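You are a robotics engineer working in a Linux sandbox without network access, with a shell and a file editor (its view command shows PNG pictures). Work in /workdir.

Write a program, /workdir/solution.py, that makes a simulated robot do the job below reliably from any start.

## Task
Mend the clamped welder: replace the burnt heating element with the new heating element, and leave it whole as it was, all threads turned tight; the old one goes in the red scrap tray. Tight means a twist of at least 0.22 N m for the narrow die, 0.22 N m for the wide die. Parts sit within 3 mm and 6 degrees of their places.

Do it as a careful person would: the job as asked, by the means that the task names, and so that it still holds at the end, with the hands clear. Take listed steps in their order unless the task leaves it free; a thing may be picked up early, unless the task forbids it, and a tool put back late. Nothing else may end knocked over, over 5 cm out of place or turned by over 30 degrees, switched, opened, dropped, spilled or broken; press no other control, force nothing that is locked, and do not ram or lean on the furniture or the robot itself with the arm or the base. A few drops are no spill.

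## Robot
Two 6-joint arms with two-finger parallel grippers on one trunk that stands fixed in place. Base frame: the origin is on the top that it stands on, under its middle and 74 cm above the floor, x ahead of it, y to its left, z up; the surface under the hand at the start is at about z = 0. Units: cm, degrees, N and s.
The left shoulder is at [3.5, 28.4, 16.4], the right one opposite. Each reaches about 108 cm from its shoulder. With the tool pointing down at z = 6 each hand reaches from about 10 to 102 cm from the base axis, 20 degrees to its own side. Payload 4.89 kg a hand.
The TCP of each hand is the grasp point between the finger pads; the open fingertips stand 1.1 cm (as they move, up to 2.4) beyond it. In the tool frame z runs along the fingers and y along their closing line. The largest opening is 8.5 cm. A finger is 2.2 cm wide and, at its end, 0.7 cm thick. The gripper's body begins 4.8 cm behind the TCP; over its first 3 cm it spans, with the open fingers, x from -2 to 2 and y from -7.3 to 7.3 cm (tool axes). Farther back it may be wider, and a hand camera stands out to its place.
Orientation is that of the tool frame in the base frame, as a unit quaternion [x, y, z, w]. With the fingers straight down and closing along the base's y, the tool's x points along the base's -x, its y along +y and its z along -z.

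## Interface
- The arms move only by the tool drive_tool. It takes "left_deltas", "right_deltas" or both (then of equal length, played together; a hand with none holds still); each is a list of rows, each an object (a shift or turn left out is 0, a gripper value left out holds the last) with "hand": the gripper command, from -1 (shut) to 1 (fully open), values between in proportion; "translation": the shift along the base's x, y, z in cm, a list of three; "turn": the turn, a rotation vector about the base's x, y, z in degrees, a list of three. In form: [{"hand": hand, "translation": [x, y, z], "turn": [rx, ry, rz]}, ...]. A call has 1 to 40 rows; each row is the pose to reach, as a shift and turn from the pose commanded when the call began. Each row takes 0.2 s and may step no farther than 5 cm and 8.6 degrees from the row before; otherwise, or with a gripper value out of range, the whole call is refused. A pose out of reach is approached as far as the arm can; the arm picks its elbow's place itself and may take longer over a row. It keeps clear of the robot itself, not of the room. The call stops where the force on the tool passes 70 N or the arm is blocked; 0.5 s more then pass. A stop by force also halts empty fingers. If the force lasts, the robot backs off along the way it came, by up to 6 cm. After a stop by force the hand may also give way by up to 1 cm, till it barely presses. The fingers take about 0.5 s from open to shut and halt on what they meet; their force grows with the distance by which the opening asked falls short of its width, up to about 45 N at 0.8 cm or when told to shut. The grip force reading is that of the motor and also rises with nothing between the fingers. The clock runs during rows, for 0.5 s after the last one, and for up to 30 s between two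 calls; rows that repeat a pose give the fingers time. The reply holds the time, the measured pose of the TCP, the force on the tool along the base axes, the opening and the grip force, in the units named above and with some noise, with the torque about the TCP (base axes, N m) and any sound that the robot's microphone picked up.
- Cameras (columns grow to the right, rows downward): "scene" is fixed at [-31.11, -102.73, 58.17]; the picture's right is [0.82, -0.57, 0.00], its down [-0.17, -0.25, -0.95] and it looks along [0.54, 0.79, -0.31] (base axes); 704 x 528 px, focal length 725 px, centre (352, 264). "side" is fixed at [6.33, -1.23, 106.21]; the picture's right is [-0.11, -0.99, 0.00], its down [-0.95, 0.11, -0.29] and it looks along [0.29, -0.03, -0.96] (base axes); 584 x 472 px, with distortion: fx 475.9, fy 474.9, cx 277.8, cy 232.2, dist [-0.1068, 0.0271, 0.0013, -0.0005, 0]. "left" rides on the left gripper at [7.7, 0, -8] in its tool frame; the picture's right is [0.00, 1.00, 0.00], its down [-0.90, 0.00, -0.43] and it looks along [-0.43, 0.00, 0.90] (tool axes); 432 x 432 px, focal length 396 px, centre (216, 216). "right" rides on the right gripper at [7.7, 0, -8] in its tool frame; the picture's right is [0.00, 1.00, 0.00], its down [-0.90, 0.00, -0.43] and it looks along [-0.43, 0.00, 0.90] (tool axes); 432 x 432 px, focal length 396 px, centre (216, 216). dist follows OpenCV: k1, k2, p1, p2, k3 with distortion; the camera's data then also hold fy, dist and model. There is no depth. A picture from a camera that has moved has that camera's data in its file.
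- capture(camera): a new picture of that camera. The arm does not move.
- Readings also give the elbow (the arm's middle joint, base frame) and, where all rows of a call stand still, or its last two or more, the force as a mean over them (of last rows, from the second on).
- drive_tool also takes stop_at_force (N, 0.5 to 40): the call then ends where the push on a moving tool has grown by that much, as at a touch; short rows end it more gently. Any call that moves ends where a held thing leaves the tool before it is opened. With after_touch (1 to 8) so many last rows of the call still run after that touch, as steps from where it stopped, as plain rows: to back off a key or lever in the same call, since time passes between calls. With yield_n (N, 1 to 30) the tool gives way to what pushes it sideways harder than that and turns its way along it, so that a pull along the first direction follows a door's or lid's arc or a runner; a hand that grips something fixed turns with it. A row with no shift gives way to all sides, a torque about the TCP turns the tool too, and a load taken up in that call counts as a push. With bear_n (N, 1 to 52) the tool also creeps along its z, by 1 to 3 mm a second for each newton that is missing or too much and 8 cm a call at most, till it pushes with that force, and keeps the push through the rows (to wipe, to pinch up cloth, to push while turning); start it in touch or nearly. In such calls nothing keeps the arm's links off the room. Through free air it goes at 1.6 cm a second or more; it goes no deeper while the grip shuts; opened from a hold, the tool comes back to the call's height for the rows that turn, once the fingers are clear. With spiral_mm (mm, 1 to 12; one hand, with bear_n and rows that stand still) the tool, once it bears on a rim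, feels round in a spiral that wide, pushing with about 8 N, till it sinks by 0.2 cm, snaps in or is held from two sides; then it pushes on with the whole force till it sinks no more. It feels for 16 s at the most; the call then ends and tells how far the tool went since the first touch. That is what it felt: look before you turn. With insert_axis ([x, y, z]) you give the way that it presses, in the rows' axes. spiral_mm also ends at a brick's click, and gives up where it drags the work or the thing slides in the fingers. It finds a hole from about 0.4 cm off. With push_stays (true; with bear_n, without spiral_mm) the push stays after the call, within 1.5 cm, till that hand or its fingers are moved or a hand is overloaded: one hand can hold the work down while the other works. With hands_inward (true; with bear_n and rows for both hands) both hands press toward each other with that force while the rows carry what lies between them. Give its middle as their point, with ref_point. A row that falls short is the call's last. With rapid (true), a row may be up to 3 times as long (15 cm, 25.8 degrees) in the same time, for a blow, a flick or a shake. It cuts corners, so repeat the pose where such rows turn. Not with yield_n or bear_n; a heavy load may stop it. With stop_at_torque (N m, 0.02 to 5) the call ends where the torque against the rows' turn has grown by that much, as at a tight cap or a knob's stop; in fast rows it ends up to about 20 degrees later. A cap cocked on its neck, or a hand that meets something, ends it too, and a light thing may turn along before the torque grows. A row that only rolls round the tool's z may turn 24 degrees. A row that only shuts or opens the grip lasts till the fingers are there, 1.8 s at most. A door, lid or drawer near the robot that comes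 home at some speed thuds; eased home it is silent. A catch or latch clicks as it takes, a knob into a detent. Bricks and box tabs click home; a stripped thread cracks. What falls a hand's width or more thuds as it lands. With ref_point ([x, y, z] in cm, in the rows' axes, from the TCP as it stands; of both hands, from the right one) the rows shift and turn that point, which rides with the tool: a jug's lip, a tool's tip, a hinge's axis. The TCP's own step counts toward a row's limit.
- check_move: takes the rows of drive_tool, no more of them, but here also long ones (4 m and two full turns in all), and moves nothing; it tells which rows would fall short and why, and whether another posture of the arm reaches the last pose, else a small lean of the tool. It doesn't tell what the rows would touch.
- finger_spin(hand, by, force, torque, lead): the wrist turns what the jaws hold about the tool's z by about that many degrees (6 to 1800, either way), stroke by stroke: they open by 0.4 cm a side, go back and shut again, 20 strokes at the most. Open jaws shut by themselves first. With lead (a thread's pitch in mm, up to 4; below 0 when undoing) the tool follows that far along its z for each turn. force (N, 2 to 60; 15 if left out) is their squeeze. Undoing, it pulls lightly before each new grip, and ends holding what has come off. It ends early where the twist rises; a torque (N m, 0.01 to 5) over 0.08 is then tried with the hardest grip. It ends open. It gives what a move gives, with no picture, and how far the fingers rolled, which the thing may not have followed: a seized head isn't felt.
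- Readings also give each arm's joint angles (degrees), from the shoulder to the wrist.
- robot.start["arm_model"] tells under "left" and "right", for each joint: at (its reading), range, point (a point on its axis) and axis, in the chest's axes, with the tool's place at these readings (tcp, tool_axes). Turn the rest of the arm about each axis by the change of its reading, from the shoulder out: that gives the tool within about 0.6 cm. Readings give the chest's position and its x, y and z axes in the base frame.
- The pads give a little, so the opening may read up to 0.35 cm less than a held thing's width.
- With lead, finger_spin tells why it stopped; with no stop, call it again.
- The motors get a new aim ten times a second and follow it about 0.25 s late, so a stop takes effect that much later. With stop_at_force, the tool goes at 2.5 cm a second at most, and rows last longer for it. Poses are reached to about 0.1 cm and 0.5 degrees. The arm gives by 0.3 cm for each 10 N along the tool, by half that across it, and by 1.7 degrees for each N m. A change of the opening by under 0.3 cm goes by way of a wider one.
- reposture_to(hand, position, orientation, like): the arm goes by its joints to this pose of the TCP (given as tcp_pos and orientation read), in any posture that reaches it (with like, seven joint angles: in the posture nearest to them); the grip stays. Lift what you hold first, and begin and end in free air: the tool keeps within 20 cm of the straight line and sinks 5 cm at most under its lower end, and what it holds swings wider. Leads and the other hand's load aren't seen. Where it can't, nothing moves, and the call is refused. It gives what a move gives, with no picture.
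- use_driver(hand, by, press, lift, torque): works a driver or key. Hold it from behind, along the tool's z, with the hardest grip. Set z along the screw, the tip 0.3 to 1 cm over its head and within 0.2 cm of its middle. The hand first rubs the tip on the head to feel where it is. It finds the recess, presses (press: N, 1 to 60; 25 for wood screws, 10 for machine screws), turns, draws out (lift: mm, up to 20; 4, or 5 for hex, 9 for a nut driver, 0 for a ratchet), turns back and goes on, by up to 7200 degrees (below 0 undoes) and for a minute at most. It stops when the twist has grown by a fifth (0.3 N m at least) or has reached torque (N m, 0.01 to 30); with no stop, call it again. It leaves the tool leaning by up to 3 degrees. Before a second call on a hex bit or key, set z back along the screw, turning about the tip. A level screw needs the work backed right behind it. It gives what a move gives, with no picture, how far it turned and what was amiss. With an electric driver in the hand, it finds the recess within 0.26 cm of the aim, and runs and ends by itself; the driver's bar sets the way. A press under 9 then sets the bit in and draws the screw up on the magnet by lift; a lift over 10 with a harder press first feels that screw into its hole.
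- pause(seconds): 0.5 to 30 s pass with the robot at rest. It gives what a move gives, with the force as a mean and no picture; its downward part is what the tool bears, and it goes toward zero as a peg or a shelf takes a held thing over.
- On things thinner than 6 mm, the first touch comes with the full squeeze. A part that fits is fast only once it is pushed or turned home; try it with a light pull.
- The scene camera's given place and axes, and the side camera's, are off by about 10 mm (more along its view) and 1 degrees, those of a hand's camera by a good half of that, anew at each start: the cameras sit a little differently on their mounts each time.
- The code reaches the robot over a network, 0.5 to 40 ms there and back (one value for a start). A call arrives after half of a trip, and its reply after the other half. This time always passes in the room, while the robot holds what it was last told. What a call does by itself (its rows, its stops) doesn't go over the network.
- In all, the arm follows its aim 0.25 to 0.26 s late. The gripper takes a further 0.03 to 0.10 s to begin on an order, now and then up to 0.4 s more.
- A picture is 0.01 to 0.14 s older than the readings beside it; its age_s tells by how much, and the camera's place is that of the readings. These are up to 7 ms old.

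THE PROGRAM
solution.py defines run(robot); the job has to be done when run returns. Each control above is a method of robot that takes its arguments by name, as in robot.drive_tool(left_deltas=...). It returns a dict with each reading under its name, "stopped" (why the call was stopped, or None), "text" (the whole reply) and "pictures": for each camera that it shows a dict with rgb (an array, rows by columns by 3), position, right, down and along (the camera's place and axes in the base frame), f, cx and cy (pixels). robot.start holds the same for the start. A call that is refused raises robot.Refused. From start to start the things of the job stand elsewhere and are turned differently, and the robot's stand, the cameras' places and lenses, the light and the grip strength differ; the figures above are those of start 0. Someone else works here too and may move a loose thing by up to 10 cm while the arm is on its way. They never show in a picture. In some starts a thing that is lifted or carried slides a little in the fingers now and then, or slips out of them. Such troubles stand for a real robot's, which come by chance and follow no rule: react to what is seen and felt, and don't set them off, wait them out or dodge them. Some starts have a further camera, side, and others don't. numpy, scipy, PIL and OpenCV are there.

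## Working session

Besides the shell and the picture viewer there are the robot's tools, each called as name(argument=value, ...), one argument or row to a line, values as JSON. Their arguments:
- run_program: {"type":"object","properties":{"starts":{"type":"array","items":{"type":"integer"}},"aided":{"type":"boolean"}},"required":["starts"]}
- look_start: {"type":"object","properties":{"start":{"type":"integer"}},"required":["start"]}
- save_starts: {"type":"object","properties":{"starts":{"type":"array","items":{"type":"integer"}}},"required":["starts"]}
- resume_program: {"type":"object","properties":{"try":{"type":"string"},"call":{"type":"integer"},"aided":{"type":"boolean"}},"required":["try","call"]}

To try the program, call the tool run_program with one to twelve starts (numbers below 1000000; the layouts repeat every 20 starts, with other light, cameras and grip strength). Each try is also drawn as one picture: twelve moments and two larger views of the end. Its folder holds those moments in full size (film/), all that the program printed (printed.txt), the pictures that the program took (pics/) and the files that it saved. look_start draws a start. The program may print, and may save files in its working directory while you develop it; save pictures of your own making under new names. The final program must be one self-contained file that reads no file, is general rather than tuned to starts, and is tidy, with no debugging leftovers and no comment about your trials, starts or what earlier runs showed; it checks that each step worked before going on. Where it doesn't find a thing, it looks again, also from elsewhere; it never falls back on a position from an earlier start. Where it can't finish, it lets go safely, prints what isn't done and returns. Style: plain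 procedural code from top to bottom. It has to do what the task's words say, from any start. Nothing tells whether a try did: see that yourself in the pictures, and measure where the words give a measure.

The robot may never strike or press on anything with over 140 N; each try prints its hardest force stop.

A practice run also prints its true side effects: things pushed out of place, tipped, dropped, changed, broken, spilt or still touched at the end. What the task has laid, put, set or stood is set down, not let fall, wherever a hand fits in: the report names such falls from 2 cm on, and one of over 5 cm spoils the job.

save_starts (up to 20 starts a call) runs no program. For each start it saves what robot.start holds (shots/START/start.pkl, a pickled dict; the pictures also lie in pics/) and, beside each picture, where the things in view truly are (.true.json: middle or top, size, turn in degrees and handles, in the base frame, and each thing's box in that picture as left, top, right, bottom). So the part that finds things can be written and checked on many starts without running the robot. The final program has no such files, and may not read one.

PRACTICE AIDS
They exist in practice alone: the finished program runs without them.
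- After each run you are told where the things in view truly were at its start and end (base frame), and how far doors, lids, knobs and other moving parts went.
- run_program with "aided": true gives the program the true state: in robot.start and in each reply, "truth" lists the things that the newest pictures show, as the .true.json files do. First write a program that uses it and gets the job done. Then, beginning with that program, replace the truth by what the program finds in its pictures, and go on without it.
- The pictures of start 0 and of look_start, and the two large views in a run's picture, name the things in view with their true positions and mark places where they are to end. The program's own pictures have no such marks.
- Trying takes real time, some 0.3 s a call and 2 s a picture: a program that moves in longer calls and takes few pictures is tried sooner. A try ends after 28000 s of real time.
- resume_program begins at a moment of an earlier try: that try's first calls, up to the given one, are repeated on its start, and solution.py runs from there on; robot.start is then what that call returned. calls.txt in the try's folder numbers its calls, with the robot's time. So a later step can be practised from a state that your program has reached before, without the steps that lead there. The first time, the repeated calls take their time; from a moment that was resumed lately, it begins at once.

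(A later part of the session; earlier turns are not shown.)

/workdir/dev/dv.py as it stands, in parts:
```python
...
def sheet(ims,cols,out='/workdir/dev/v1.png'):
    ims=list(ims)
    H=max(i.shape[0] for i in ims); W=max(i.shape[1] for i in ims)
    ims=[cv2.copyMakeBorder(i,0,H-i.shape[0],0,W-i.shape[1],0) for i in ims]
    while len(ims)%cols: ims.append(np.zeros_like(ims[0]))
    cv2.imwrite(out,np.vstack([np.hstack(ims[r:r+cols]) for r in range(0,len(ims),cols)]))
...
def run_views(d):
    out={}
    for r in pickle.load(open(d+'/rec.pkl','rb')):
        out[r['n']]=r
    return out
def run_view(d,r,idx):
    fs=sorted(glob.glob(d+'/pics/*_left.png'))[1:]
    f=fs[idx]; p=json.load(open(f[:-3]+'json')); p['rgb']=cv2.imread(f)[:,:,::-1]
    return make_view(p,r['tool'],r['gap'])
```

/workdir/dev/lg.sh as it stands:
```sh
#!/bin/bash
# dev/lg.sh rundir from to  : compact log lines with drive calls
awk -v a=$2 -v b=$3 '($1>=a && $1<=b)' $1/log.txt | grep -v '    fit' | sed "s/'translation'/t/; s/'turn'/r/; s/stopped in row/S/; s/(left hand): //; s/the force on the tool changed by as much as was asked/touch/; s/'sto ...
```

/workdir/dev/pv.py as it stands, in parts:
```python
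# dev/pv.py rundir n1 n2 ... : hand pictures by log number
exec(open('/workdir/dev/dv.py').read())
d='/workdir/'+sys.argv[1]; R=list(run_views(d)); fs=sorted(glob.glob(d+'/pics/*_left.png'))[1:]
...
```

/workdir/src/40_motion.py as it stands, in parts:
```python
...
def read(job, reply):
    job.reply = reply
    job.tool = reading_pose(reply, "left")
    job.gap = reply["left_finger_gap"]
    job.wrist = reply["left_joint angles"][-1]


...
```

View /workdir/dev/v1.png

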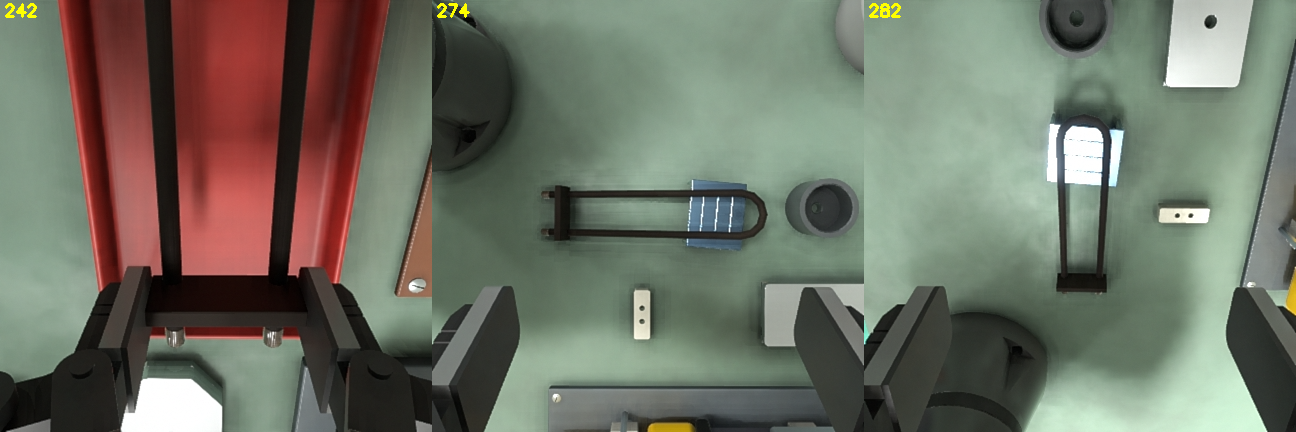

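```bash
cd /workdir && grep WELDER runs/031_start138/log.txt; dev/lg.sh runs/031_start138 286 289 200 | sed 's/  */ /g'; dev/lg.sh runs/031_start138 398 410 260 | sed 's/  */ /g'; python3 - <<'E'
exec(open('/workdir/dev/dv.py').read())
d='/workdir/runs/031_start138'; R=list(run_views(d)); fs=sorted(glob.glob(d+'/pics/*_left.png'))[1:]
ims=[]
for n,box in ((351,(66,366,66,366)),(355,(66,366,66,366)),(359,(66,366,66,366)),(364,(66,366,66,366)),(368,(66,366,40,340)),(390,(66,366,40,340))):
    im=cv2.imread(fs[R.index(n)])[box[2]:box[3],box[0]:box[1]]; ims.append(cv2.resize(im,(480,480),interpolation=cv2.INTER_CUBIC))
sheet(ims,3)
E
```

```text
  35   60.0 WELDER [38.21 -3.01  0.02] y-90.0 t0.0 [ 0.27 -0.19 -0.01] [ 0.14 -0.24  0.29] T [38.2, -3.0, 4.8] y-90.0 t0 z[4.2, 5.4]
 286 521.6 . 2 {t: [-0.04, 0.01, -0.0], r: [-0.0, 0.0, -0.0]} [38.19, -13.16, 11.54] F [0.2, 0.7, -0.1] T [-0.02, -0.05, 0.01] g 4.8 30.8 j -41.7 
 287 525.3 . 16 {t: [0.0, 0.0, -4.7]} {saf: 8} [38.19, -13.17, 6.79] F [0.0, 0.8, -1.0] T [-0.04, -0.01, 0.01] g 4.8 30.4 j -41.7 
 287 525.3 FEEL new heating element False [38.19 -5.39 4.37] y-89.7 t0.2 seat [-0.01 -0.02 0.55]
 288 527.4 . 22 {t: [0.0, 0.0, -2.2]} {saf: 8} [38.22, -13.18, 6.5] F [-0.6, 0.8, 1.0] T [-0.05, -0.02, 0.0] g 4.8 30.8 j -41.7 S 8 touch; the c
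 288 527.4 FEEL new heating element True [38.22 -5.4 4.08] y-89.7 t0.2 seat [0. 0.01 0.26]
 289 528.7 . 4 {t: [-0.04, 0.01, 4.98], r: [-0.23, 0.0, -0.24]} [38.19, -13.15, 11.44] F [-0.9, -0.5, -1.1] T [-0.08, -0.04, -0.02] g 4.8 30.7 j -42.2 
 398 712.2 . 1 {'hand': -1.0} [26.38, -23.27, 2.38] F [0.7, -0.6, 0.9] T [0.0, 0.01, 0.02] g 4.42 30.4 j -28.5 
 399 713.7 . 2 {t: [0.0, 0.0, 0.5]} {saf: 20} [26.35, -23.26, 2.84] F [1.0, 0.2, -0.3] T [0.03, 0.0, 0.0] g 4.42 31.1 j -28.5 
 399 713.7 FEEL porcelain bridge False [ 26.36 -22.86 0.46] y-89.8 t0.4 seat [ 8.64 -11.85 -4.07]
 400 715.6 . 7 {t: [0.0, 0.0, 2.57]} {saf: 35} [26.35, -23.24, 5.52] F [0.0, 0.1, -0.3] T [0.0, 0.03, -0.02] g 4.42 31.0 j -28.5 
 400 715.6 FEEL porcelain bridge False [ 26.36 -22.84 3.14] y-89.8 t0.4 seat [ 8.63 -11.85 -1.39]
 401 719.0 . 14 {t: [11.84, 8.62, 4.48], r: [0.38, 0.02, -0.16]} [38.23, -14.67, 10.16] F [-0.3, 0.8, 0.0] T [-0.03, -0.01, -0.01] g 4.42 30.3 j -41.0 
 402 719.0 measure_in_hand RAISED the porcelain bridge has shifted in the fingers
 402 719.0 PRINT setback: the porcelain bridge has shifted in the fingers
 403 719.0 check left hand would fall short: row 9 (row 9: the arm would meet the other arm; short by 7.5 cm and 0.0 degrees; no clear posture reaches the last pose from here; i
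 404 719.0 check left hand would fall short: row 8, 9 (row 8: the arm would meet the other arm; short by 1.4 cm and 13.0 degrees; no clear posture reaches the last pose from her
 405 719.0 check every row is in reach
 405 719.0 SPOT porcelain bridge [ 18.71 -19.01 1.76] y0.0 t0.0 tool [ 18.07 -19.02 3.29] y0.1 t46.4
 406 724.8 . 22 {t: [-19.47, -4.45, -4.7], r: [-19.39, -5.37, 27.99]} [18.65, -18.92, 5.32] F [-0.1, 0.0, -0.7] T [0.0, -0.03, 0.02] g 4.42 31.0 j 4.8 
 407 726.8 . 16 {t: [-0.68, 0.1, 0.82], r: [-14.51, -23.77, 59.96]} [18.51, -18.82, 5.29] F [0.5, -0.7, -0.8] T [0.0, 0.0, 0.03] g 4.42 30.4 j 40.0 
 408 731.3 . 20 {t: [4.93, 0.41, 1.68], r: [33.37, 14.94, -70.75]} [23.44, -18.41, 7.07] F [0.2, -0.8, -0.5] T [0.01, -0.03, -0.03] g 4.42 30.6 j -41.1 
 409 732.8 . 18 {t: [0.0, 0.0, -7.05]} {saf: 5} [23.39, -18.41, 6.0] F [0.1, 0.2, 0.8] T [0.03, 0.02, 0.0] g 4.42 31.2 j -41.0 S 5 touch; the c
 409 732.8 FEEL porcelain bridge True [ 23.55 -17.76 4.48] y-102.2 t46.5 seat [ 3.55 -14.66 -0.04]
 410 733.7 . 1 {'hand': 0.3} [23.4, -18.36, 6.0] F [-0.8, -0.2, 0.4] T [0.01, 0.01, -0.01] g 5.52 0.1 j -41.1 
```

View /workdir/dev/v1.png

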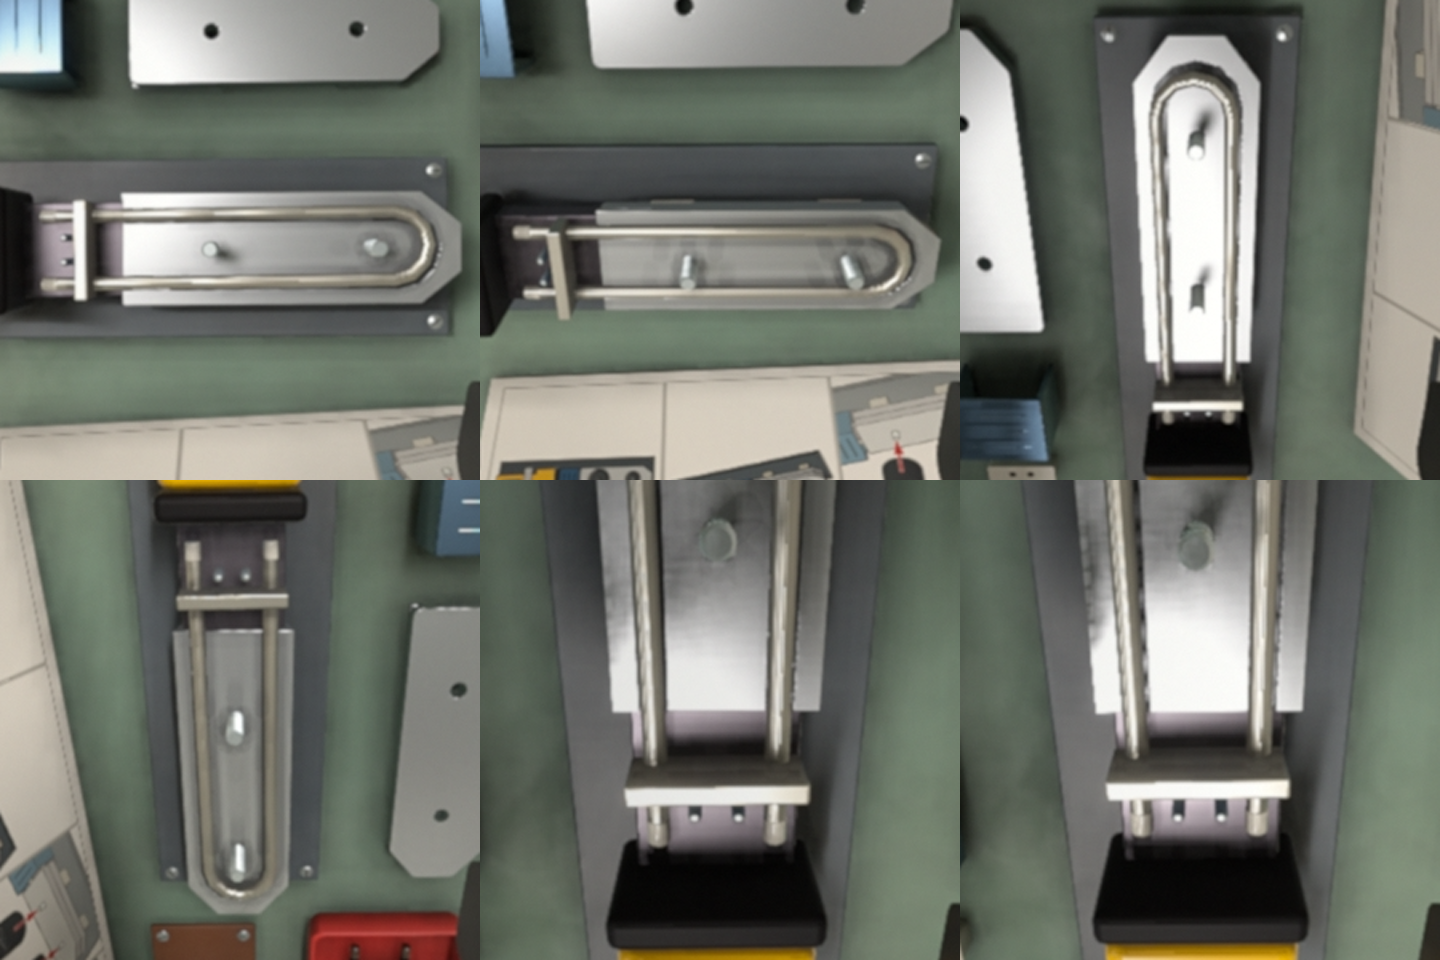

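```bash
cd /workdir; wc -l src/*; cat src/00_head.py src/10_geometry.py src/20_shapes.py
```

```text
    7 src/00_head.py
  220 src/10_geometry.py
  119 src/20_shapes.py
  242 src/30_vision.py
  257 src/40_motion.py
  236 src/50_finding.py
  193 src/55_gripping.py
  284 src/60_job.py
 1558 total
"""Replaces the burnt heating element of the clamped welder, with the left arm and its camera.

The dies, the terminal guard, the upper half plate and the porcelain bridge come off and wait on
the table; the burnt element goes into the scrap tray; the new one goes in and the rest goes back
in the leaflet's order.  Things are found by fitting edge models of them to the pictures.
Units are cm, degrees and N; poses are 4 x 4 matrices in the base frame.
"""
import math
from contextlib import suppress
from itertools import product, repeat
from types import SimpleNamespace

import cv2
import numpy as np
from scipy import fft, ndimage
from scipy.spatial import ConvexHull
from scipy.spatial.transform import Rotation


# ---------------------------------------------------------------- poses

def frame(position=(0, 0, 0), turn=(0, 0, 0)):
    """A 4 x 4 pose from a position and a rotation vector in degrees."""
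    pose = np.eye(4)
    pose[:3, :3] = Rotation.from_rotvec(np.array(turn, float), degrees=True).as_matrix()
    pose[:3, 3] = position
    return pose


def upright(x, y, z, yaw=0.0):
    return frame((x, y, z), (0, 0, yaw))


def inverse(pose):
    return np.linalg.inv(pose)


def carry(pose, points):
    """Points given in a frame, seen from outside it."""
    return np.asarray(points, float) @ pose[:3, :3].T + pose[:3, 3]


def turn_of(pose):
    return Rotation.from_matrix(pose[:3, :3]).as_rotvec(degrees=True)


def yaw_of(pose):
    return math.degrees(math.atan2(pose[1, 0], pose[0, 0]))


def tilt_of(pose):
    return math.degrees(math.acos(np.clip(pose[2, 2], -1, 1)))


def apart(first, second):
    """Distance and angle between two poses."""
    between = inverse(first) @ second
    return np.linalg.norm(between[:3, 3]), np.linalg.norm(turn_of(between))


def alike(first, second, distance, angle):
    return np.less(apart(first, second), (distance, angle)).all()


def raised(pose, height):
    return frame((0, 0, height)) @ pose


def at_height(pose, height):
    return raised(pose, height - pose[2, 3])


def backed_off(tool, distance):
    return tool @ frame((0, 0, -distance))


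def unit(vectors):
    return vectors / (np.linalg.norm(vectors, axis=-1, keepdims=True) + 1e-12)


# ---------------------------------------------------------------- shapes
# A shape has edge samples (point, tangent and the normals of the two faces
# that meet there) and convex solids (rows of bounding planes).

SAMPLE_STEP = 0.2
UP = np.array([0.0, 0.0, 1.0])


def samples(*columns):
    return np.stack(np.broadcast_arrays(*columns), axis=-2).reshape(-1, 4, 3)


def walk(path):
    """Evenly spaced points along a polyline in the xy plane, with their tangents."""
    path = np.c_[np.array(path, float), np.zeros(len(path))]
    sides = np.diff(path, axis=0)
    ends = np.cumsum(np.linalg.norm(sides, axis=1))
    way = np.arange(SAMPLE_STEP / 2, ends[-1], SAMPLE_STEP)
    side = np.searchsorted(ends, way)
    tangents = unit(sides)[side]
    return path[side + 1] - tangents * (ends[side] - way)[:, None], tangents


def prism(outline, low, high):
    """An upright prism over a counter-clockwise outline; its solid holds only for a convex one."""
    points, tangents = walk(outline + outline[:1])
    outward = np.cross(tangents, UP)
    corners = np.c_[outline, np.zeros(len(outline))]
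    walls = unit(np.cross(np.roll(corners, -1, axis=0) - corners, UP))
    heights = np.arange(low + SAMPLE_STEP / 2, high, SAMPLE_STEP)[:, None, None]
    edges = [samples(points + high * UP, tangents, outward, UP),
             samples(points + low * UP, tangents, outward, -UP),
             samples(corners + heights * UP, UP, walls, np.roll(walls, 1, axis=0))]
    planes = np.r_[np.c_[walls, -(walls * corners).sum(1)], [[0, 0, 1, -high], [0, 0, -1, low]]]
    return {"edges": np.concatenate(edges), "solids": [planes]}


def marking(outline, height):
    """A closed line on a level face, such as the rim of a hole; at height 0 it is on the underside."""
    points, tangents = walk(outline + outline[:1])
    face = UP if height else -UP
    return {"edges": samples(points + height * UP, tangents, face, 0.5 * face), "solids": []}


def tube(path, height, radius):
    """A round rod along a level path; only its silhouette shows."""
    points, tangents = walk(path)
    outward = np.cross(tangents, UP)

    def around(shift):
        angles = np.radians(np.arange(0, 360, 15) + shift)[:, None, None]
        return np.cos(angles) * outward + np.sin(angles) * UP

    surface = points + height * UP + radius * around(0)
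    core, solids = 0.7 * radius, []
    for start, end in zip(np.array(path), np.array(path[1:])):
        side = core * unit(end - start)[::-1] * (-1, 1)
        solids += prism([start - side, end - side, end + side, start + side], height - core, height + core)["solids"]
    return {"edges": samples(surface, tangents, around(-7.5), around(7.5)), "solids": solids}


def arc(x, y, radius, first, last, count):
    return [(x + radius * math.cos(a), y + radius * math.sin(a))
            for a in np.radians(np.linspace(first, last, count))]


def circle(x, y, radius):
    return arc(x, y, radius, 0, 360, 37)[:-1]


def oblong(near, far, half_width, y=0.0):
    return [(near, y - half_width), (far, y - half_width), (far, y + half_width), (near, y + half_width)]


def rounded(length, width, radius):
    x, y = length / 2 - radius, width / 2 - radius
    return (arc(x, y, radius, 0, 90, 5) + arc(-x, y, radius, 90, 180, 5)
            + arc(-x, -y, radius, 180, 270, 5) + arc(x, -y, radius, 270, 360, 5))


def joined(*shapes):
    return {"edges": np.concatenate([shape["edges"] for shape in shapes]),
            "solids": [solid for shape in shapes for solid in shape["solids"]]}


def posed(shape, pose):
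    edges = shape["edges"] @ pose[:3, :3].T
    edges[:, 0] += pose[:3, 3]
    return {"edges": edges, "solids": [solid @ inverse(pose) for solid in shape["solids"]]}


def unseen(shape):
    """A shape that hides and blocks but whose edges aren't looked for."""
    return {"edges": shape["edges"][:0], "solids": shape["solids"]}


def block(near, far, half_width, low, high, y=0.0):
    return unseen(prism(oblong(near, far, half_width, y), low, high))


def wire(shape):
    """A shape whose edges are looked for but which hides nothing."""
    return {"edges": shape["edges"], "solids": []}


def visible_edges(shape, eye, screens=()):
    """The edge samples that show from the point eye, past the shape itself and the screens."""
    edges = shape["edges"]
    rays = eye - edges[:, 0]
    facing = (edges[:, 2:] * rays[:, None]).sum(2) > 0
    sharp = (edges[:, 2] * edges[:, 3]).sum(1) < 0.7
    edges = edges[(facing[:, 0] != facing[:, 1]) | (sharp & facing[:, 0])]
    for planes in [*shape["solids"], *screens]:
        depth = edges[:, 0] @ planes[:, :3].T + planes[:, 3] + 0.02
        rate = (eye - edges[:, 0]) @ planes[:, :3].T + 1e-9
        crossing = -depth / rate
        enters = np.where(rate < 0, crossing, 0).max(1, initial=0)
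        leaves = np.where(rate > 0, crossing, 1).min(1, initial=1)
        edges = edges[enters >= leaves]
    return edges


def clearance(points, solids):
    """About how far each point is outside all the solids, up to 5 cm."""
    middle, half = (points.max(0) + points.min(0)) / 2, np.ptp(points, axis=0) / 2
    least = np.full(len(points), 5.0)
    for planes in solids:
        if (planes[:, :3] @ middle + planes[:, 3] - np.abs(planes[:, :3]) @ half).max() < 5:
            least = np.minimum(least, (planes[:, :3] @ points.T + planes[:, 3:]).max(0))
    return least


def tops(points, solids, margin=0.0):
    """For each point, the top of the highest solid over or under it; the solids are grown by margin."""
    top = np.full(len(points), -np.inf)
    for planes in solids:
        slopes = planes[:, 2] + 1e-9
        levels = (margin - planes[:, 3] - points[:, :2] @ planes[:, :2].T) / slopes
        low, high = levels[:, slopes < 0].max(1), levels[:, slopes > 0].min(1)
        top = np.where(low < high, np.maximum(top, high), top)
    return top


def lattice(low, high, step=1.0):
    """Points that fill a box."""
    ticks = [np.linspace(first, last, 2 + int((last - first) / step)) for first, last in zip(low, high)]
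    return np.stack(np.meshgrid(*ticks), axis=-1).reshape(-1, 3)


# ---------------------------------------------------------------- the things of the job
# The welder's frame lies on the table under the middle of the heating plate, with x towards
# the handle.  A part's frame lies under its middle and is parallel to the welder's when fitted.

def guard_shape(length=4.55, half=2.79, height=3.6, wall=0.2):
    section = [(-half, 0), (wall - half, 0), (wall - half, height - wall), (half - wall, height - wall),
               (half - wall, 0), (half, 0), (half, height), (-half, height)]
    lying = frame(turn=(0, 0, 90)) @ frame(turn=(90, 0, 0))
    return joined(posed(wire(prism(section, -length / 2, length / 2)), lying),
                  block(-length / 2, length / 2, half, height - wall, height),
                  *[block(-length / 2, length / 2, wall / 2, 0, height, side * (half - wall / 2)) for side in (-1, 1)])


FLANGE = 7.54
PLATE_OUTLINE = [(-8.5, -1.28), (-6.4, -2.8), (8.5, -2.8), (8.5, 2.8), (-6.4, 2.8), (-8.5, 1.28)]
PLATE = joined(prism(PLATE_OUTLINE, 0, 1.2), *[marking(circle(x, 0, 0.46), z) for x in (-4, 4) for z in (0, 1.2)],
               *[marking(arc(-5.35, 0, y, 90, 270, 9) + [(8.5, -y), (8.5, y)], 0) for y in (1.3, 2.06)])
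BRIDGE = joined(prism(oblong(-0.7, 0.7, 2.2), 0, 1.2),
                *[marking(circle(0, y, 0.25), z) for y in (-0.6, 0.6) for z in (0, 1.2)])
ELEMENT = joined(tube([(FLANGE - 0.26, 1.7)] + arc(-7.8, 0, 1.7, 90, 270, 7) + [(FLANGE - 0.26, -1.7)], 0.29, 0.29),
                 prism(oblong(FLANGE - 0.26, FLANGE + 0.26, 2.39), 0, 1.9),
                 *[tube([(FLANGE + 0.26, y), (9.95, y)], 0.29, 0.3) for y in (-1.7, 1.7)])
TRAY_FLOOR = 0.4
TRAY = joined(wire(prism(rounded(25, 10, 1.0), 0, 2.2)), block(-12, 12, 4.6, 0, TRAY_FLOOR),
              *[block(-12, 12, 0.25, 0, 2.2, y) for y in (-4.7, 4.7)],
              *[block(x - 0.25, x + 0.25, 4.5, 0, 2.2) for x in (-12.2, 12.2)])
BODY = joined(prism(oblong(-9, 27.95, 5), 0, 0.8),
              *[marking(circle(-8.2, y, 0.4), 0.85) for y in (-4.2, 4.2)],
              unseen(prism(PLATE_OUTLINE, 3.0, 4.2)),
              *[block(x - 0.35, x + 0.35, 0.35, 4.2, 6.4) for x in (-4, 4)],
              *[block(x - 1.25, x + 1.25, 2.0, 0.8, 3.0) for x in (-5, 5)],
              block(8.5, 13.6, 2.3, 2.6, 3.6), block(11.05, 11.35, 0.75, 3.6, 5.3),
              block(13.6, 19, 3.0, 1.8, 6.6), block(19, 28.5, 1.9, 1.8, 6.1), block(20.1, 21.9, 3.5, 0.8, 7.2))


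def pinch(axis, width, *middles):
    """Pairs of opposite faces that the fingers can close on: a frame between them whose y is the axis, and the width."""
    turn = {"x": (0, 0, 90), "y": (0, 0, 0), "z": (90, 0, 0)}[axis]
    return [(frame(middle, turn), width) for middle in middles]


def part(shape, size, tint, seat=(0, 0), grip=None, pinches=(), push=8, symmetry=360, twin=np.eye(4)):
    """size: length, width and height; tint: its colour against the grey of the dies; seat: x and z in the welder;
    grip: x and z of the fingertips; push: the force that seats it; symmetry: the turn after which it looks
    the same, 0 if it is round; twin: a turn after which it only has nearly the same outline."""
    edges, size = shape["edges"], np.array(size)
    return SimpleNamespace(
        shape=shape, size=size, tint=np.array(tint), seat=frame((seat[0], 0, seat[1])), grip=grip, pinches=pinches,
        push=push, symmetry=symmetry, twin=twin, middle=size[2] / 2 * UP,
        skin=edges[:, 0] - 0.15 * (edges[:, 2] + edges[:, 3]), radii=np.sqrt(size @ size - size ** 2) / 2.5,
        bulk=lattice(size * (-0.5, -0.5, 0), size * (0.5, 0.5, 1)))


def flipped(height):
    return frame((0, 0, height), (180, 0, 0))


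def die(width, bore, height, tint, x, tips):
    shape = joined(prism(circle(0, 0, width / 2), 0, height),
                   marking(circle(0, 0, bore / 2), height), marking(circle(0, 0, 0.4), 0))
    pinches = pinch("y", width, (0, 0, height / 2)) + pinch("z", height, (0.3 * width, 0, height / 2))
    return part(shape, (width, width, height), tint, (x, 5.4), (0, tips), pinches, symmetry=0, twin=flipped(height))


def element(tint):
    pinches = (pinch("y", 4.78, (FLANGE, 0, 0.95)) + pinch("y", 3.98, *[(x, 0, 0.29) for x in (-4, 1, 5)])
               + pinch("x", 0.52, *[(FLANGE, y, 1.3) for y in (-1.5, 0, 1.5)]))
    return part(ELEMENT, (19.8, 4.78, 1.9), tint, (2.39, 3.8), (FLANGE + 0.1, 0.4), pinches, twin=flipped(0.58))


NARROW, WIDE, GUARD, UPPER = "narrow die", "wide die", "terminal guard", "upper half plate"
PORCELAIN, BURNT, NEW, SCRAP = "porcelain bridge", "burnt heating element", "new heating element", "scrap tray"
PARTS = {
    NARROW: die(3.5, 2.5, 2.88, (0, 0, 0.1), -4, 0.8),
    WIDE: die(5.0, 4.12, 3.54, (0, 0, 0), 4, 1.0),
    GUARD: part(guard_shape(), (4.55, 5.58, 3.6), (-0.17, 0.06, 0.15), (11.1, 2.65), (0, 1.4),
                pinch("y", 5.58, (0, 0, 1.8)) + pinch("x", 4.55, (0, 0, 3.3), (0, -2.4, 2), (0, 2.4, 2)),
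                push=14, symmetry=180),
    UPPER: part(PLATE, (17, 5.6, 1.2), (0.01, -0.02, 0.6), (0, 4.2), (0, 0.2),
                pinch("y", 5.6, *[(x, 0, 0.6) for x in (-5.5, -3, 0, 3, 6.5)])
                + pinch("z", 1.2, *[(x, y, 0.6) for x in (-5.5, 0, 6.5) for y in (-1.9, 1.9)], (-8, 0, 0.6)),
                twin=flipped(1.2)),
    PORCELAIN: part(BRIDGE, (1.4, 4.4, 1.2), (0.04, -0.04, 0.8), (11.2, 4.5), (0.4, 0.2),
                    pinch("y", 4.4, (0, 0, 0.6)) + pinch("x", 1.4, *[(0, y, 0.6) for y in (-1.4, 0, 1.4)])
                    + pinch("z", 1.2, *[(0, y, 0.6) for y in (-1.4, 0, 1.4)]),
                    symmetry=180, twin=frame((-0.6, 0, 0.6), (0, 90, 0))),
    BURNT: element((0.14, -0.07, -0.7)),
    NEW: element((0.04, -0.08, 0.65)),
    SCRAP: part(TRAY, (25, 10, 2.2), (0.95, -0.09, -0.35), symmetry=180),
}
WELDER = joined(BODY, posed(prism(PLATE_OUTLINE, 0, 2.4), frame((0, 0, 3.0))),
                *[posed(PARTS[name].shape, PARTS[name].seat) for name in (NARROW, WIDE, GUARD)])

TOOL_DOWN = frame(turn=(0, 180, 0))
WIDEST = 8.5


def tip_reach(gap):
    """How far the fingertips stand beyond the TCP at this opening."""
    return float(np.interp(gap, [2, 3.5, 5.05, 5.63, 7.05, 8.53], [2.4, 2.29, 2.09, 1.97, 1.62, 1.06]))


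def fingers(gap, margin):
    """The two fingers in the tool's frame, grown by a margin."""
    inner, outer, tip = gap / 2 - margin, gap / 2 + 0.7 + margin, tip_reach(gap) + margin
    side = [(inner, -6), (outer + 2.6, -6), (outer + 2.6, tip - 4.5), (outer, tip), (inner, tip)]
    finger = posed(prism(side, -1.1 - margin, 1.1 + margin), frame(turn=(90, 0, 0)))
    return joined(*[posed(finger, frame(turn=(0, 0, turn))) for turn in (-90, 90)])


def hand_points(gap):
    """Points on the fingers and, with some margin, round the palm, the camera and the wrist, in the tool's frame."""
    finger = lattice((-1.1, 0, -7), (1.1, 1, 0), 0.55)
    finger[:, 1] = gap / 2 + finger[:, 1] * np.interp(finger[:, 2], (-4.5, -2, 0), (3.3, 1.3, 0.7))
    finger[:, 2] += tip_reach(gap)
    return np.concatenate([finger, finger * (1, -1, 1), lattice((-2.2, -7.5, -7.8), (2.2, 7.5, -4.6), 2.5),
                           lattice((5, -2.6, -12), (10.6, 2.6, -6.4), 2.5), lattice((-5.5, -4.5, -24), (4.5, 4.5, -9), 4.5)])
```

```bash
cd /workdir; cat src/40_motion.py
```

```text
# ---------------------------------------------------------------- moving the arm

SHOULDER = np.array([6.0, 42.0, 16.4])
UPPER_ARM, FOREARM, WRIST_OFFSET, WRIST_DROP, HAND_LENGTH = 42.5, 39.2, 13.4, 10.0, 24.2
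WRIST_RANGE = 168
ELBOW_ROOM, SHOULDER_ROOM = 51.3, 26.5
HIGH, LOW, ROOM, SAG = 11.4, 3.0, 1.2, 0.12
EMPTY = 0.2


class Setback(Exception):
    """A step didn't work out."""


def reading_pose(reply, hand):
    pose = frame(reply[hand + "_tcp_pos"])
    pose[:3, :3] = Rotation.from_quat(reply[hand + "_orientation"]).as_matrix()
    return pose


def read(job, reply):
    job.reply = reply
    job.tool = reading_pose(reply, "left")
    job.gap = reply["left_finger_gap"]
    job.wrist = reply["left_joint angles"][-1]


def drive(job, rows, **options):
    """Plays rows on the left arm and tells whether all of them ran.  Notices a part that is lost or has turned."""
    read(job, job.robot.drive_tool(left_deltas=rows, **options))
    if job.held:
        name = job.held
        job.places[name] = job.tool @ job.in_hand
        if abs(job.gap - job.held_width) > 0.3:
            read(job, job.robot.drive_tool(left_deltas=[{"hand": -1.0}]))
            job.held_width = job.gap
            if job.gap > EMPTY:
                raise Setback(f"the {name} has turned in the fingers")
            job.held = None
            raise Setback(f"the {name} slipped out of the fingers")
    return job.reply["stopped"] is None


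def rows_through(start, poses):
    """The rows that lead from start through the poses; their turns may go past half a turn."""
    rows, last = [], np.zeros(3)
    for pose in poses:
        turn = turn_of(pose @ inverse(start))
        last = min(turn, turn - 360 * unit(turn), key=lambda option: math.dist(option, last))
        rows.append({"translation": (pose[:3, 3] - start[:3, 3]).tolist(), "turn": last.tolist()})
    return rows


def wrist_of(tool):
    return carry(tool, (0, 0, -HAND_LENGTH))


def arm_heading(tool):
    """The direction in which the arm stretches to reach this pose."""
    x, y, _ = wrist_of(tool) - SHOULDER
    return math.degrees(math.atan2(y, x) + math.asin(min(1, WRIST_OFFSET / math.hypot(x, y))))


def wrist_axis(tool):
    """The direction of the short link from the end of the forearm to the wrist."""
    return unit(np.cross(tool[:3, 2], upright(0, 0, 0, arm_heading(tool))[:3, 1]))


def forearm_end(tool):
    return wrist_of(tool) - WRIST_DROP * wrist_axis(tool)


def leftmost(tool):
    """How far to the left the elbow or the wrist stands at this pose."""
    out = upright(0, 0, 0, arm_heading(tool))[:3, 0]
    end = forearm_end(tool) - SHOULDER
    span = math.hypot(end @ out, end[2])
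    bend = math.acos(np.clip((UPPER_ARM ** 2 + span ** 2 - FOREARM ** 2) / (2 * UPPER_ARM * span), -1, 1))
    elbow = UPPER_ARM * math.cos(math.atan2(end[2], end @ out) + bend)
    return SHOULDER[1] + max(elbow * out[1], (end @ out) * out[1])


def off_the_wall(job, tool, pivot):
    """The pose, leaned about the point pivot as far as it takes to keep the arm off the wall on the left."""
    limit = SHOULDER[1] + 5 if job.welder is None else job.welder[1, 3] + ELBOW_ROOM
    for lean in range(30):
        leaned = frame(pivot, (lean, lean, 0)) @ frame(-pivot) @ tool
        if leftmost(leaned) < limit:
            break
    return leaned


def wrist_angle(tool):
    x, y, _ = -wrist_axis(tool) @ tool[:3, :3]
    return math.degrees(math.atan2(y, x))


def at_wrist(tool, angle):
    """The same tool pose, rolled so that the wrist stands at this angle."""
    return tool @ upright(0, 0, 0, wrist_angle(tool) - angle)


def pivot_of(job):
    """The point of the tool that moves straight: the middle of the held part, or else the TCP."""
    return job.in_hand[:3, 3] * bool(job.held)


def course(start, end, pivot, step=3.5, turn=7.5):
    """Poses from start to end: the point pivot of the tool goes straight, and the wrist stays in its range."""
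    swing = wrist_angle(end) + arm_heading(end) - wrist_angle(start) - arm_heading(start)
    lean = turn_of(inverse(upright(0, 0, 0, swing) @ start) @ end)
    first, last = carry(start, pivot), carry(end, pivot)
    count = math.ceil(max(np.linalg.norm(last - first) / step, (abs(swing) + np.linalg.norm(lean)) / turn) - 0.01)
    poses = []
    for share in np.arange(1, count + 1) / max(count, 1):
        pose = upright(0, 0, 0, swing * share) @ start @ frame(turn=lean * share)
        pose[:3, 3] += first + (last - first) * share - carry(pose, pivot)
        poses.append(pose)
    return poses


def route(job, targets, step=3.5):
    return [off_the_wall(job, pose, pose[:3, 3]) for start, end in zip([job.tool, *targets], targets)
            for pose in course(start, end, pivot_of(job), step)]


def go(job, *targets):
    """Moves through the targets and comes to rest.  If the arm doesn't get through, it goes back the way it came."""
    poses = [job.tool]
    for pose in route(job, targets):
        poses += course(poses[-1], pose, pivot_of(job), 3.7, 7.9)
    poses.append(poses[-1])
    for first in range(0, len(poses) - 1, 22):
        leg = poses[first + 1:first + 23]
        if not drive(job, rows_through(poses[first], leg)) or not alike(job.tool, leg[-1], 1.5, 5):
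            reached = first + np.argmin([np.dot(apart(job.tool, pose), (2, 1)) for pose in [poses[first], *leg]])
            way_back = course(job.tool, poses[reached], pivot_of(job)) + poses[reached::-1]
            drive(job, rows_through(job.tool, way_back[:20]))
            raise Setback("the arm didn't get through")


def settle(job, target, tolerance):
    """Goes to a pose and corrects what the arm has missed it by, sideways and at the held part's middle."""
    go(job, target)
    for _ in range(6):
        shift = (carry(target, pivot_of(job)) - carry(job.tool, pivot_of(job))) * (1, 1, 0)
        turn = turn_of(target @ inverse(job.tool))
        turn *= np.abs(turn) > (0.45, 0.45, 0.25)
        if np.abs(shift).max() < tolerance and not turn.any():
            break
        drive(job, [{"translation": (0.7 * shift).tolist(), "turn": (0.7 * turn).tolist()}] * 2)


def surroundings(job, name):
    """The solids of the welder and of all the things but this one."""
    others = [posed(PARTS[other].shape, pose) for other, pose in job.places.items() if other != name]
    return joined(posed(BODY, job.welder), *others)["solids"]


def over_everything(job, tool):
    """The pose at the least height where the hand and its load clear all things, even if the load sags."""
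    load = carry(tool @ job.in_hand, PARTS[job.held].bulk)
    load[:, 2] -= SAG * np.maximum(np.linalg.norm(load[:, :2] - tool[:2, 3], axis=1) - 4, 0)
    points = np.r_[load, carry(tool, hand_points(job.gap))]
    ground = np.maximum(tops(points, surroundings(job, job.held), ROOM), job.table + LOW)
    return raised(tool, (ground - points[:, 2]).max())


def in_lane(pose, x):
    """The leaflet stands behind the welder, so turns and sideways ways are made no farther out than x."""
    return frame((min(0, x - pose[0, 3]), 0, 0)) @ pose


def aloft(job, tool):
    """The pose, raised as far as it takes for the empty hand to pass over everything."""
    return raised(tool, max(0, job.table + HIGH - carry(tool, hand_points(WIDEST))[:, 2].min()))


def travel(job, target):
    """Takes the empty hand up, across and down to the target."""
    height = max(aloft(job, job.tool)[2, 3], aloft(job, target)[2, 3])
    ends = [at_height(job.tool, height), at_height(target, height)]
    far = job.welder is not None and abs(target[1, 3] - job.tool[1, 3]) > 10
    go(job, ends[0], *[in_lane(pose, job.welder[0, 3] + 9) for pose in ends if far], ends[1], target)


def transport(job, place):
    """Carries the held part over a place, low over what lies on the way, and turns it at the lower end."""
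    grip = inverse(job.in_hand)
    ends = [job.tool @ job.in_hand, place]
    if np.linalg.norm((ends[0] - place)[:2, 3]) > 3:
        start, end = [in_lane(pose, max(job.welder[0, 3], SHOULDER[0] + SHOULDER_ROOM)) for pose in ends]
        low, high = sorted((start, end), key=lambda pose: pose[2, 3])
        swing = arm_heading(frame(low[:3, 3] - high[:3, 3]) @ high @ grip) - arm_heading(high @ grip)
        ends[1:1] = [start, upright(*low[:3, 3], swing) @ frame(-high[:3, 3]) @ high, end]
    poses = route(job, [at_height(pose, ends[0][2, 3]) @ grip for pose in ends[1:]], 1.8)
    poses = [over_everything(job, pose) for pose in [job.tool, *poses]]
    heights = ndimage.maximum_filter1d([pose[2, 3] for pose in poses], 3)
    go(job, *map(at_height, poses, heights), poses[-1])


def arm_has_room(job, tool):
    """Whether at this pose the wrist is in its range and clear of the table, the leaflet, the walls and the shoulder."""
    x, y, z = wrist_of(tool)
    return (math.dist((x, y), SHOULDER[:2]) > (19 if z > job.table + 35 else SHOULDER_ROOM - 3)
            and abs(wrist_angle(tool)) < WRIST_RANGE and min(z, forearm_end(tool)[2]) > job.table + 15
            and x < job.welder[0, 3] + min(27, 0.75 * (z - job.table)) and leftmost(tool) < job.welder[1, 3] + ELBOW_ROOM)


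def reachable(job, target):
    if not arm_has_room(job, target):
        return False
    poses = course(job.tool, aloft(job, target), np.zeros(3), 14, 30)
    reply = job.robot.check_move(left_deltas=rows_through(job.tool, [*poses, target]))
    return "every row is in reach" in reply["text"]


def feel(job, shift, force, step):
    """Moves straight in steps until the push has grown by force.  Tells whether it touched."""
    count = min(40, math.ceil(np.linalg.norm(shift) / step))
    rows = [{"translation": (np.array(shift) * (i + 1) / count).tolist()} for i in range(count)]
    return not drive(job, rows, stop_at_force=force)


def roll(job, angle, rise=0.0, step=23.8, **options):
    """Turns the hand about the vertical through the held part, rising evenly meanwhile."""
    axis = carry(job.tool, pivot_of(job))
    count = max(1, math.ceil(abs(angle) / step))
    poses = [upright(*axis + rise * share * UP, angle * share) @ frame(-axis) @ job.tool
             for share in np.arange(1, count + 1) / count]
    return drive(job, rows_through(job.tool, poses), **options)


def open_to(job, gap):
    job.held = None
    if abs(job.gap - gap) > 0.3:
        drive(job, [{"hand": min(1.0, 2 * gap / WIDEST - 1)}])


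def shut_on(job, name, width, in_hand, tolerance=0.4):
    opening = job.gap
    drive(job, [{"hand": -1.0}])
    if job.gap < EMPTY or abs(job.gap - width) > tolerance:
        open_to(job, opening)
        raise Setback(f"the fingers didn't close on the {name}")
    job.held, job.held_width, job.in_hand = name, job.gap, in_hand


def stow_right_arm(job):
    """Swings the right arm out to the side, where it leaves the left one the most room."""
    tool, axis = reading_pose(job.reply, "right"), SHOULDER * (1, -1, 1)
    shift = axis + (40, 0, 26) - tool[:3, 3]
    poses = [frame(shift * share) @ tool for share in np.linspace(0, 1, 16)]
    poses += [upright(*axis, -turn) @ frame((turn / 8, 0, 0) - axis) @ poses[-1] for turn in range(5, 96, 5)]
    read(job, job.robot.drive_tool(right_deltas=rows_through(tool, poses)))
```

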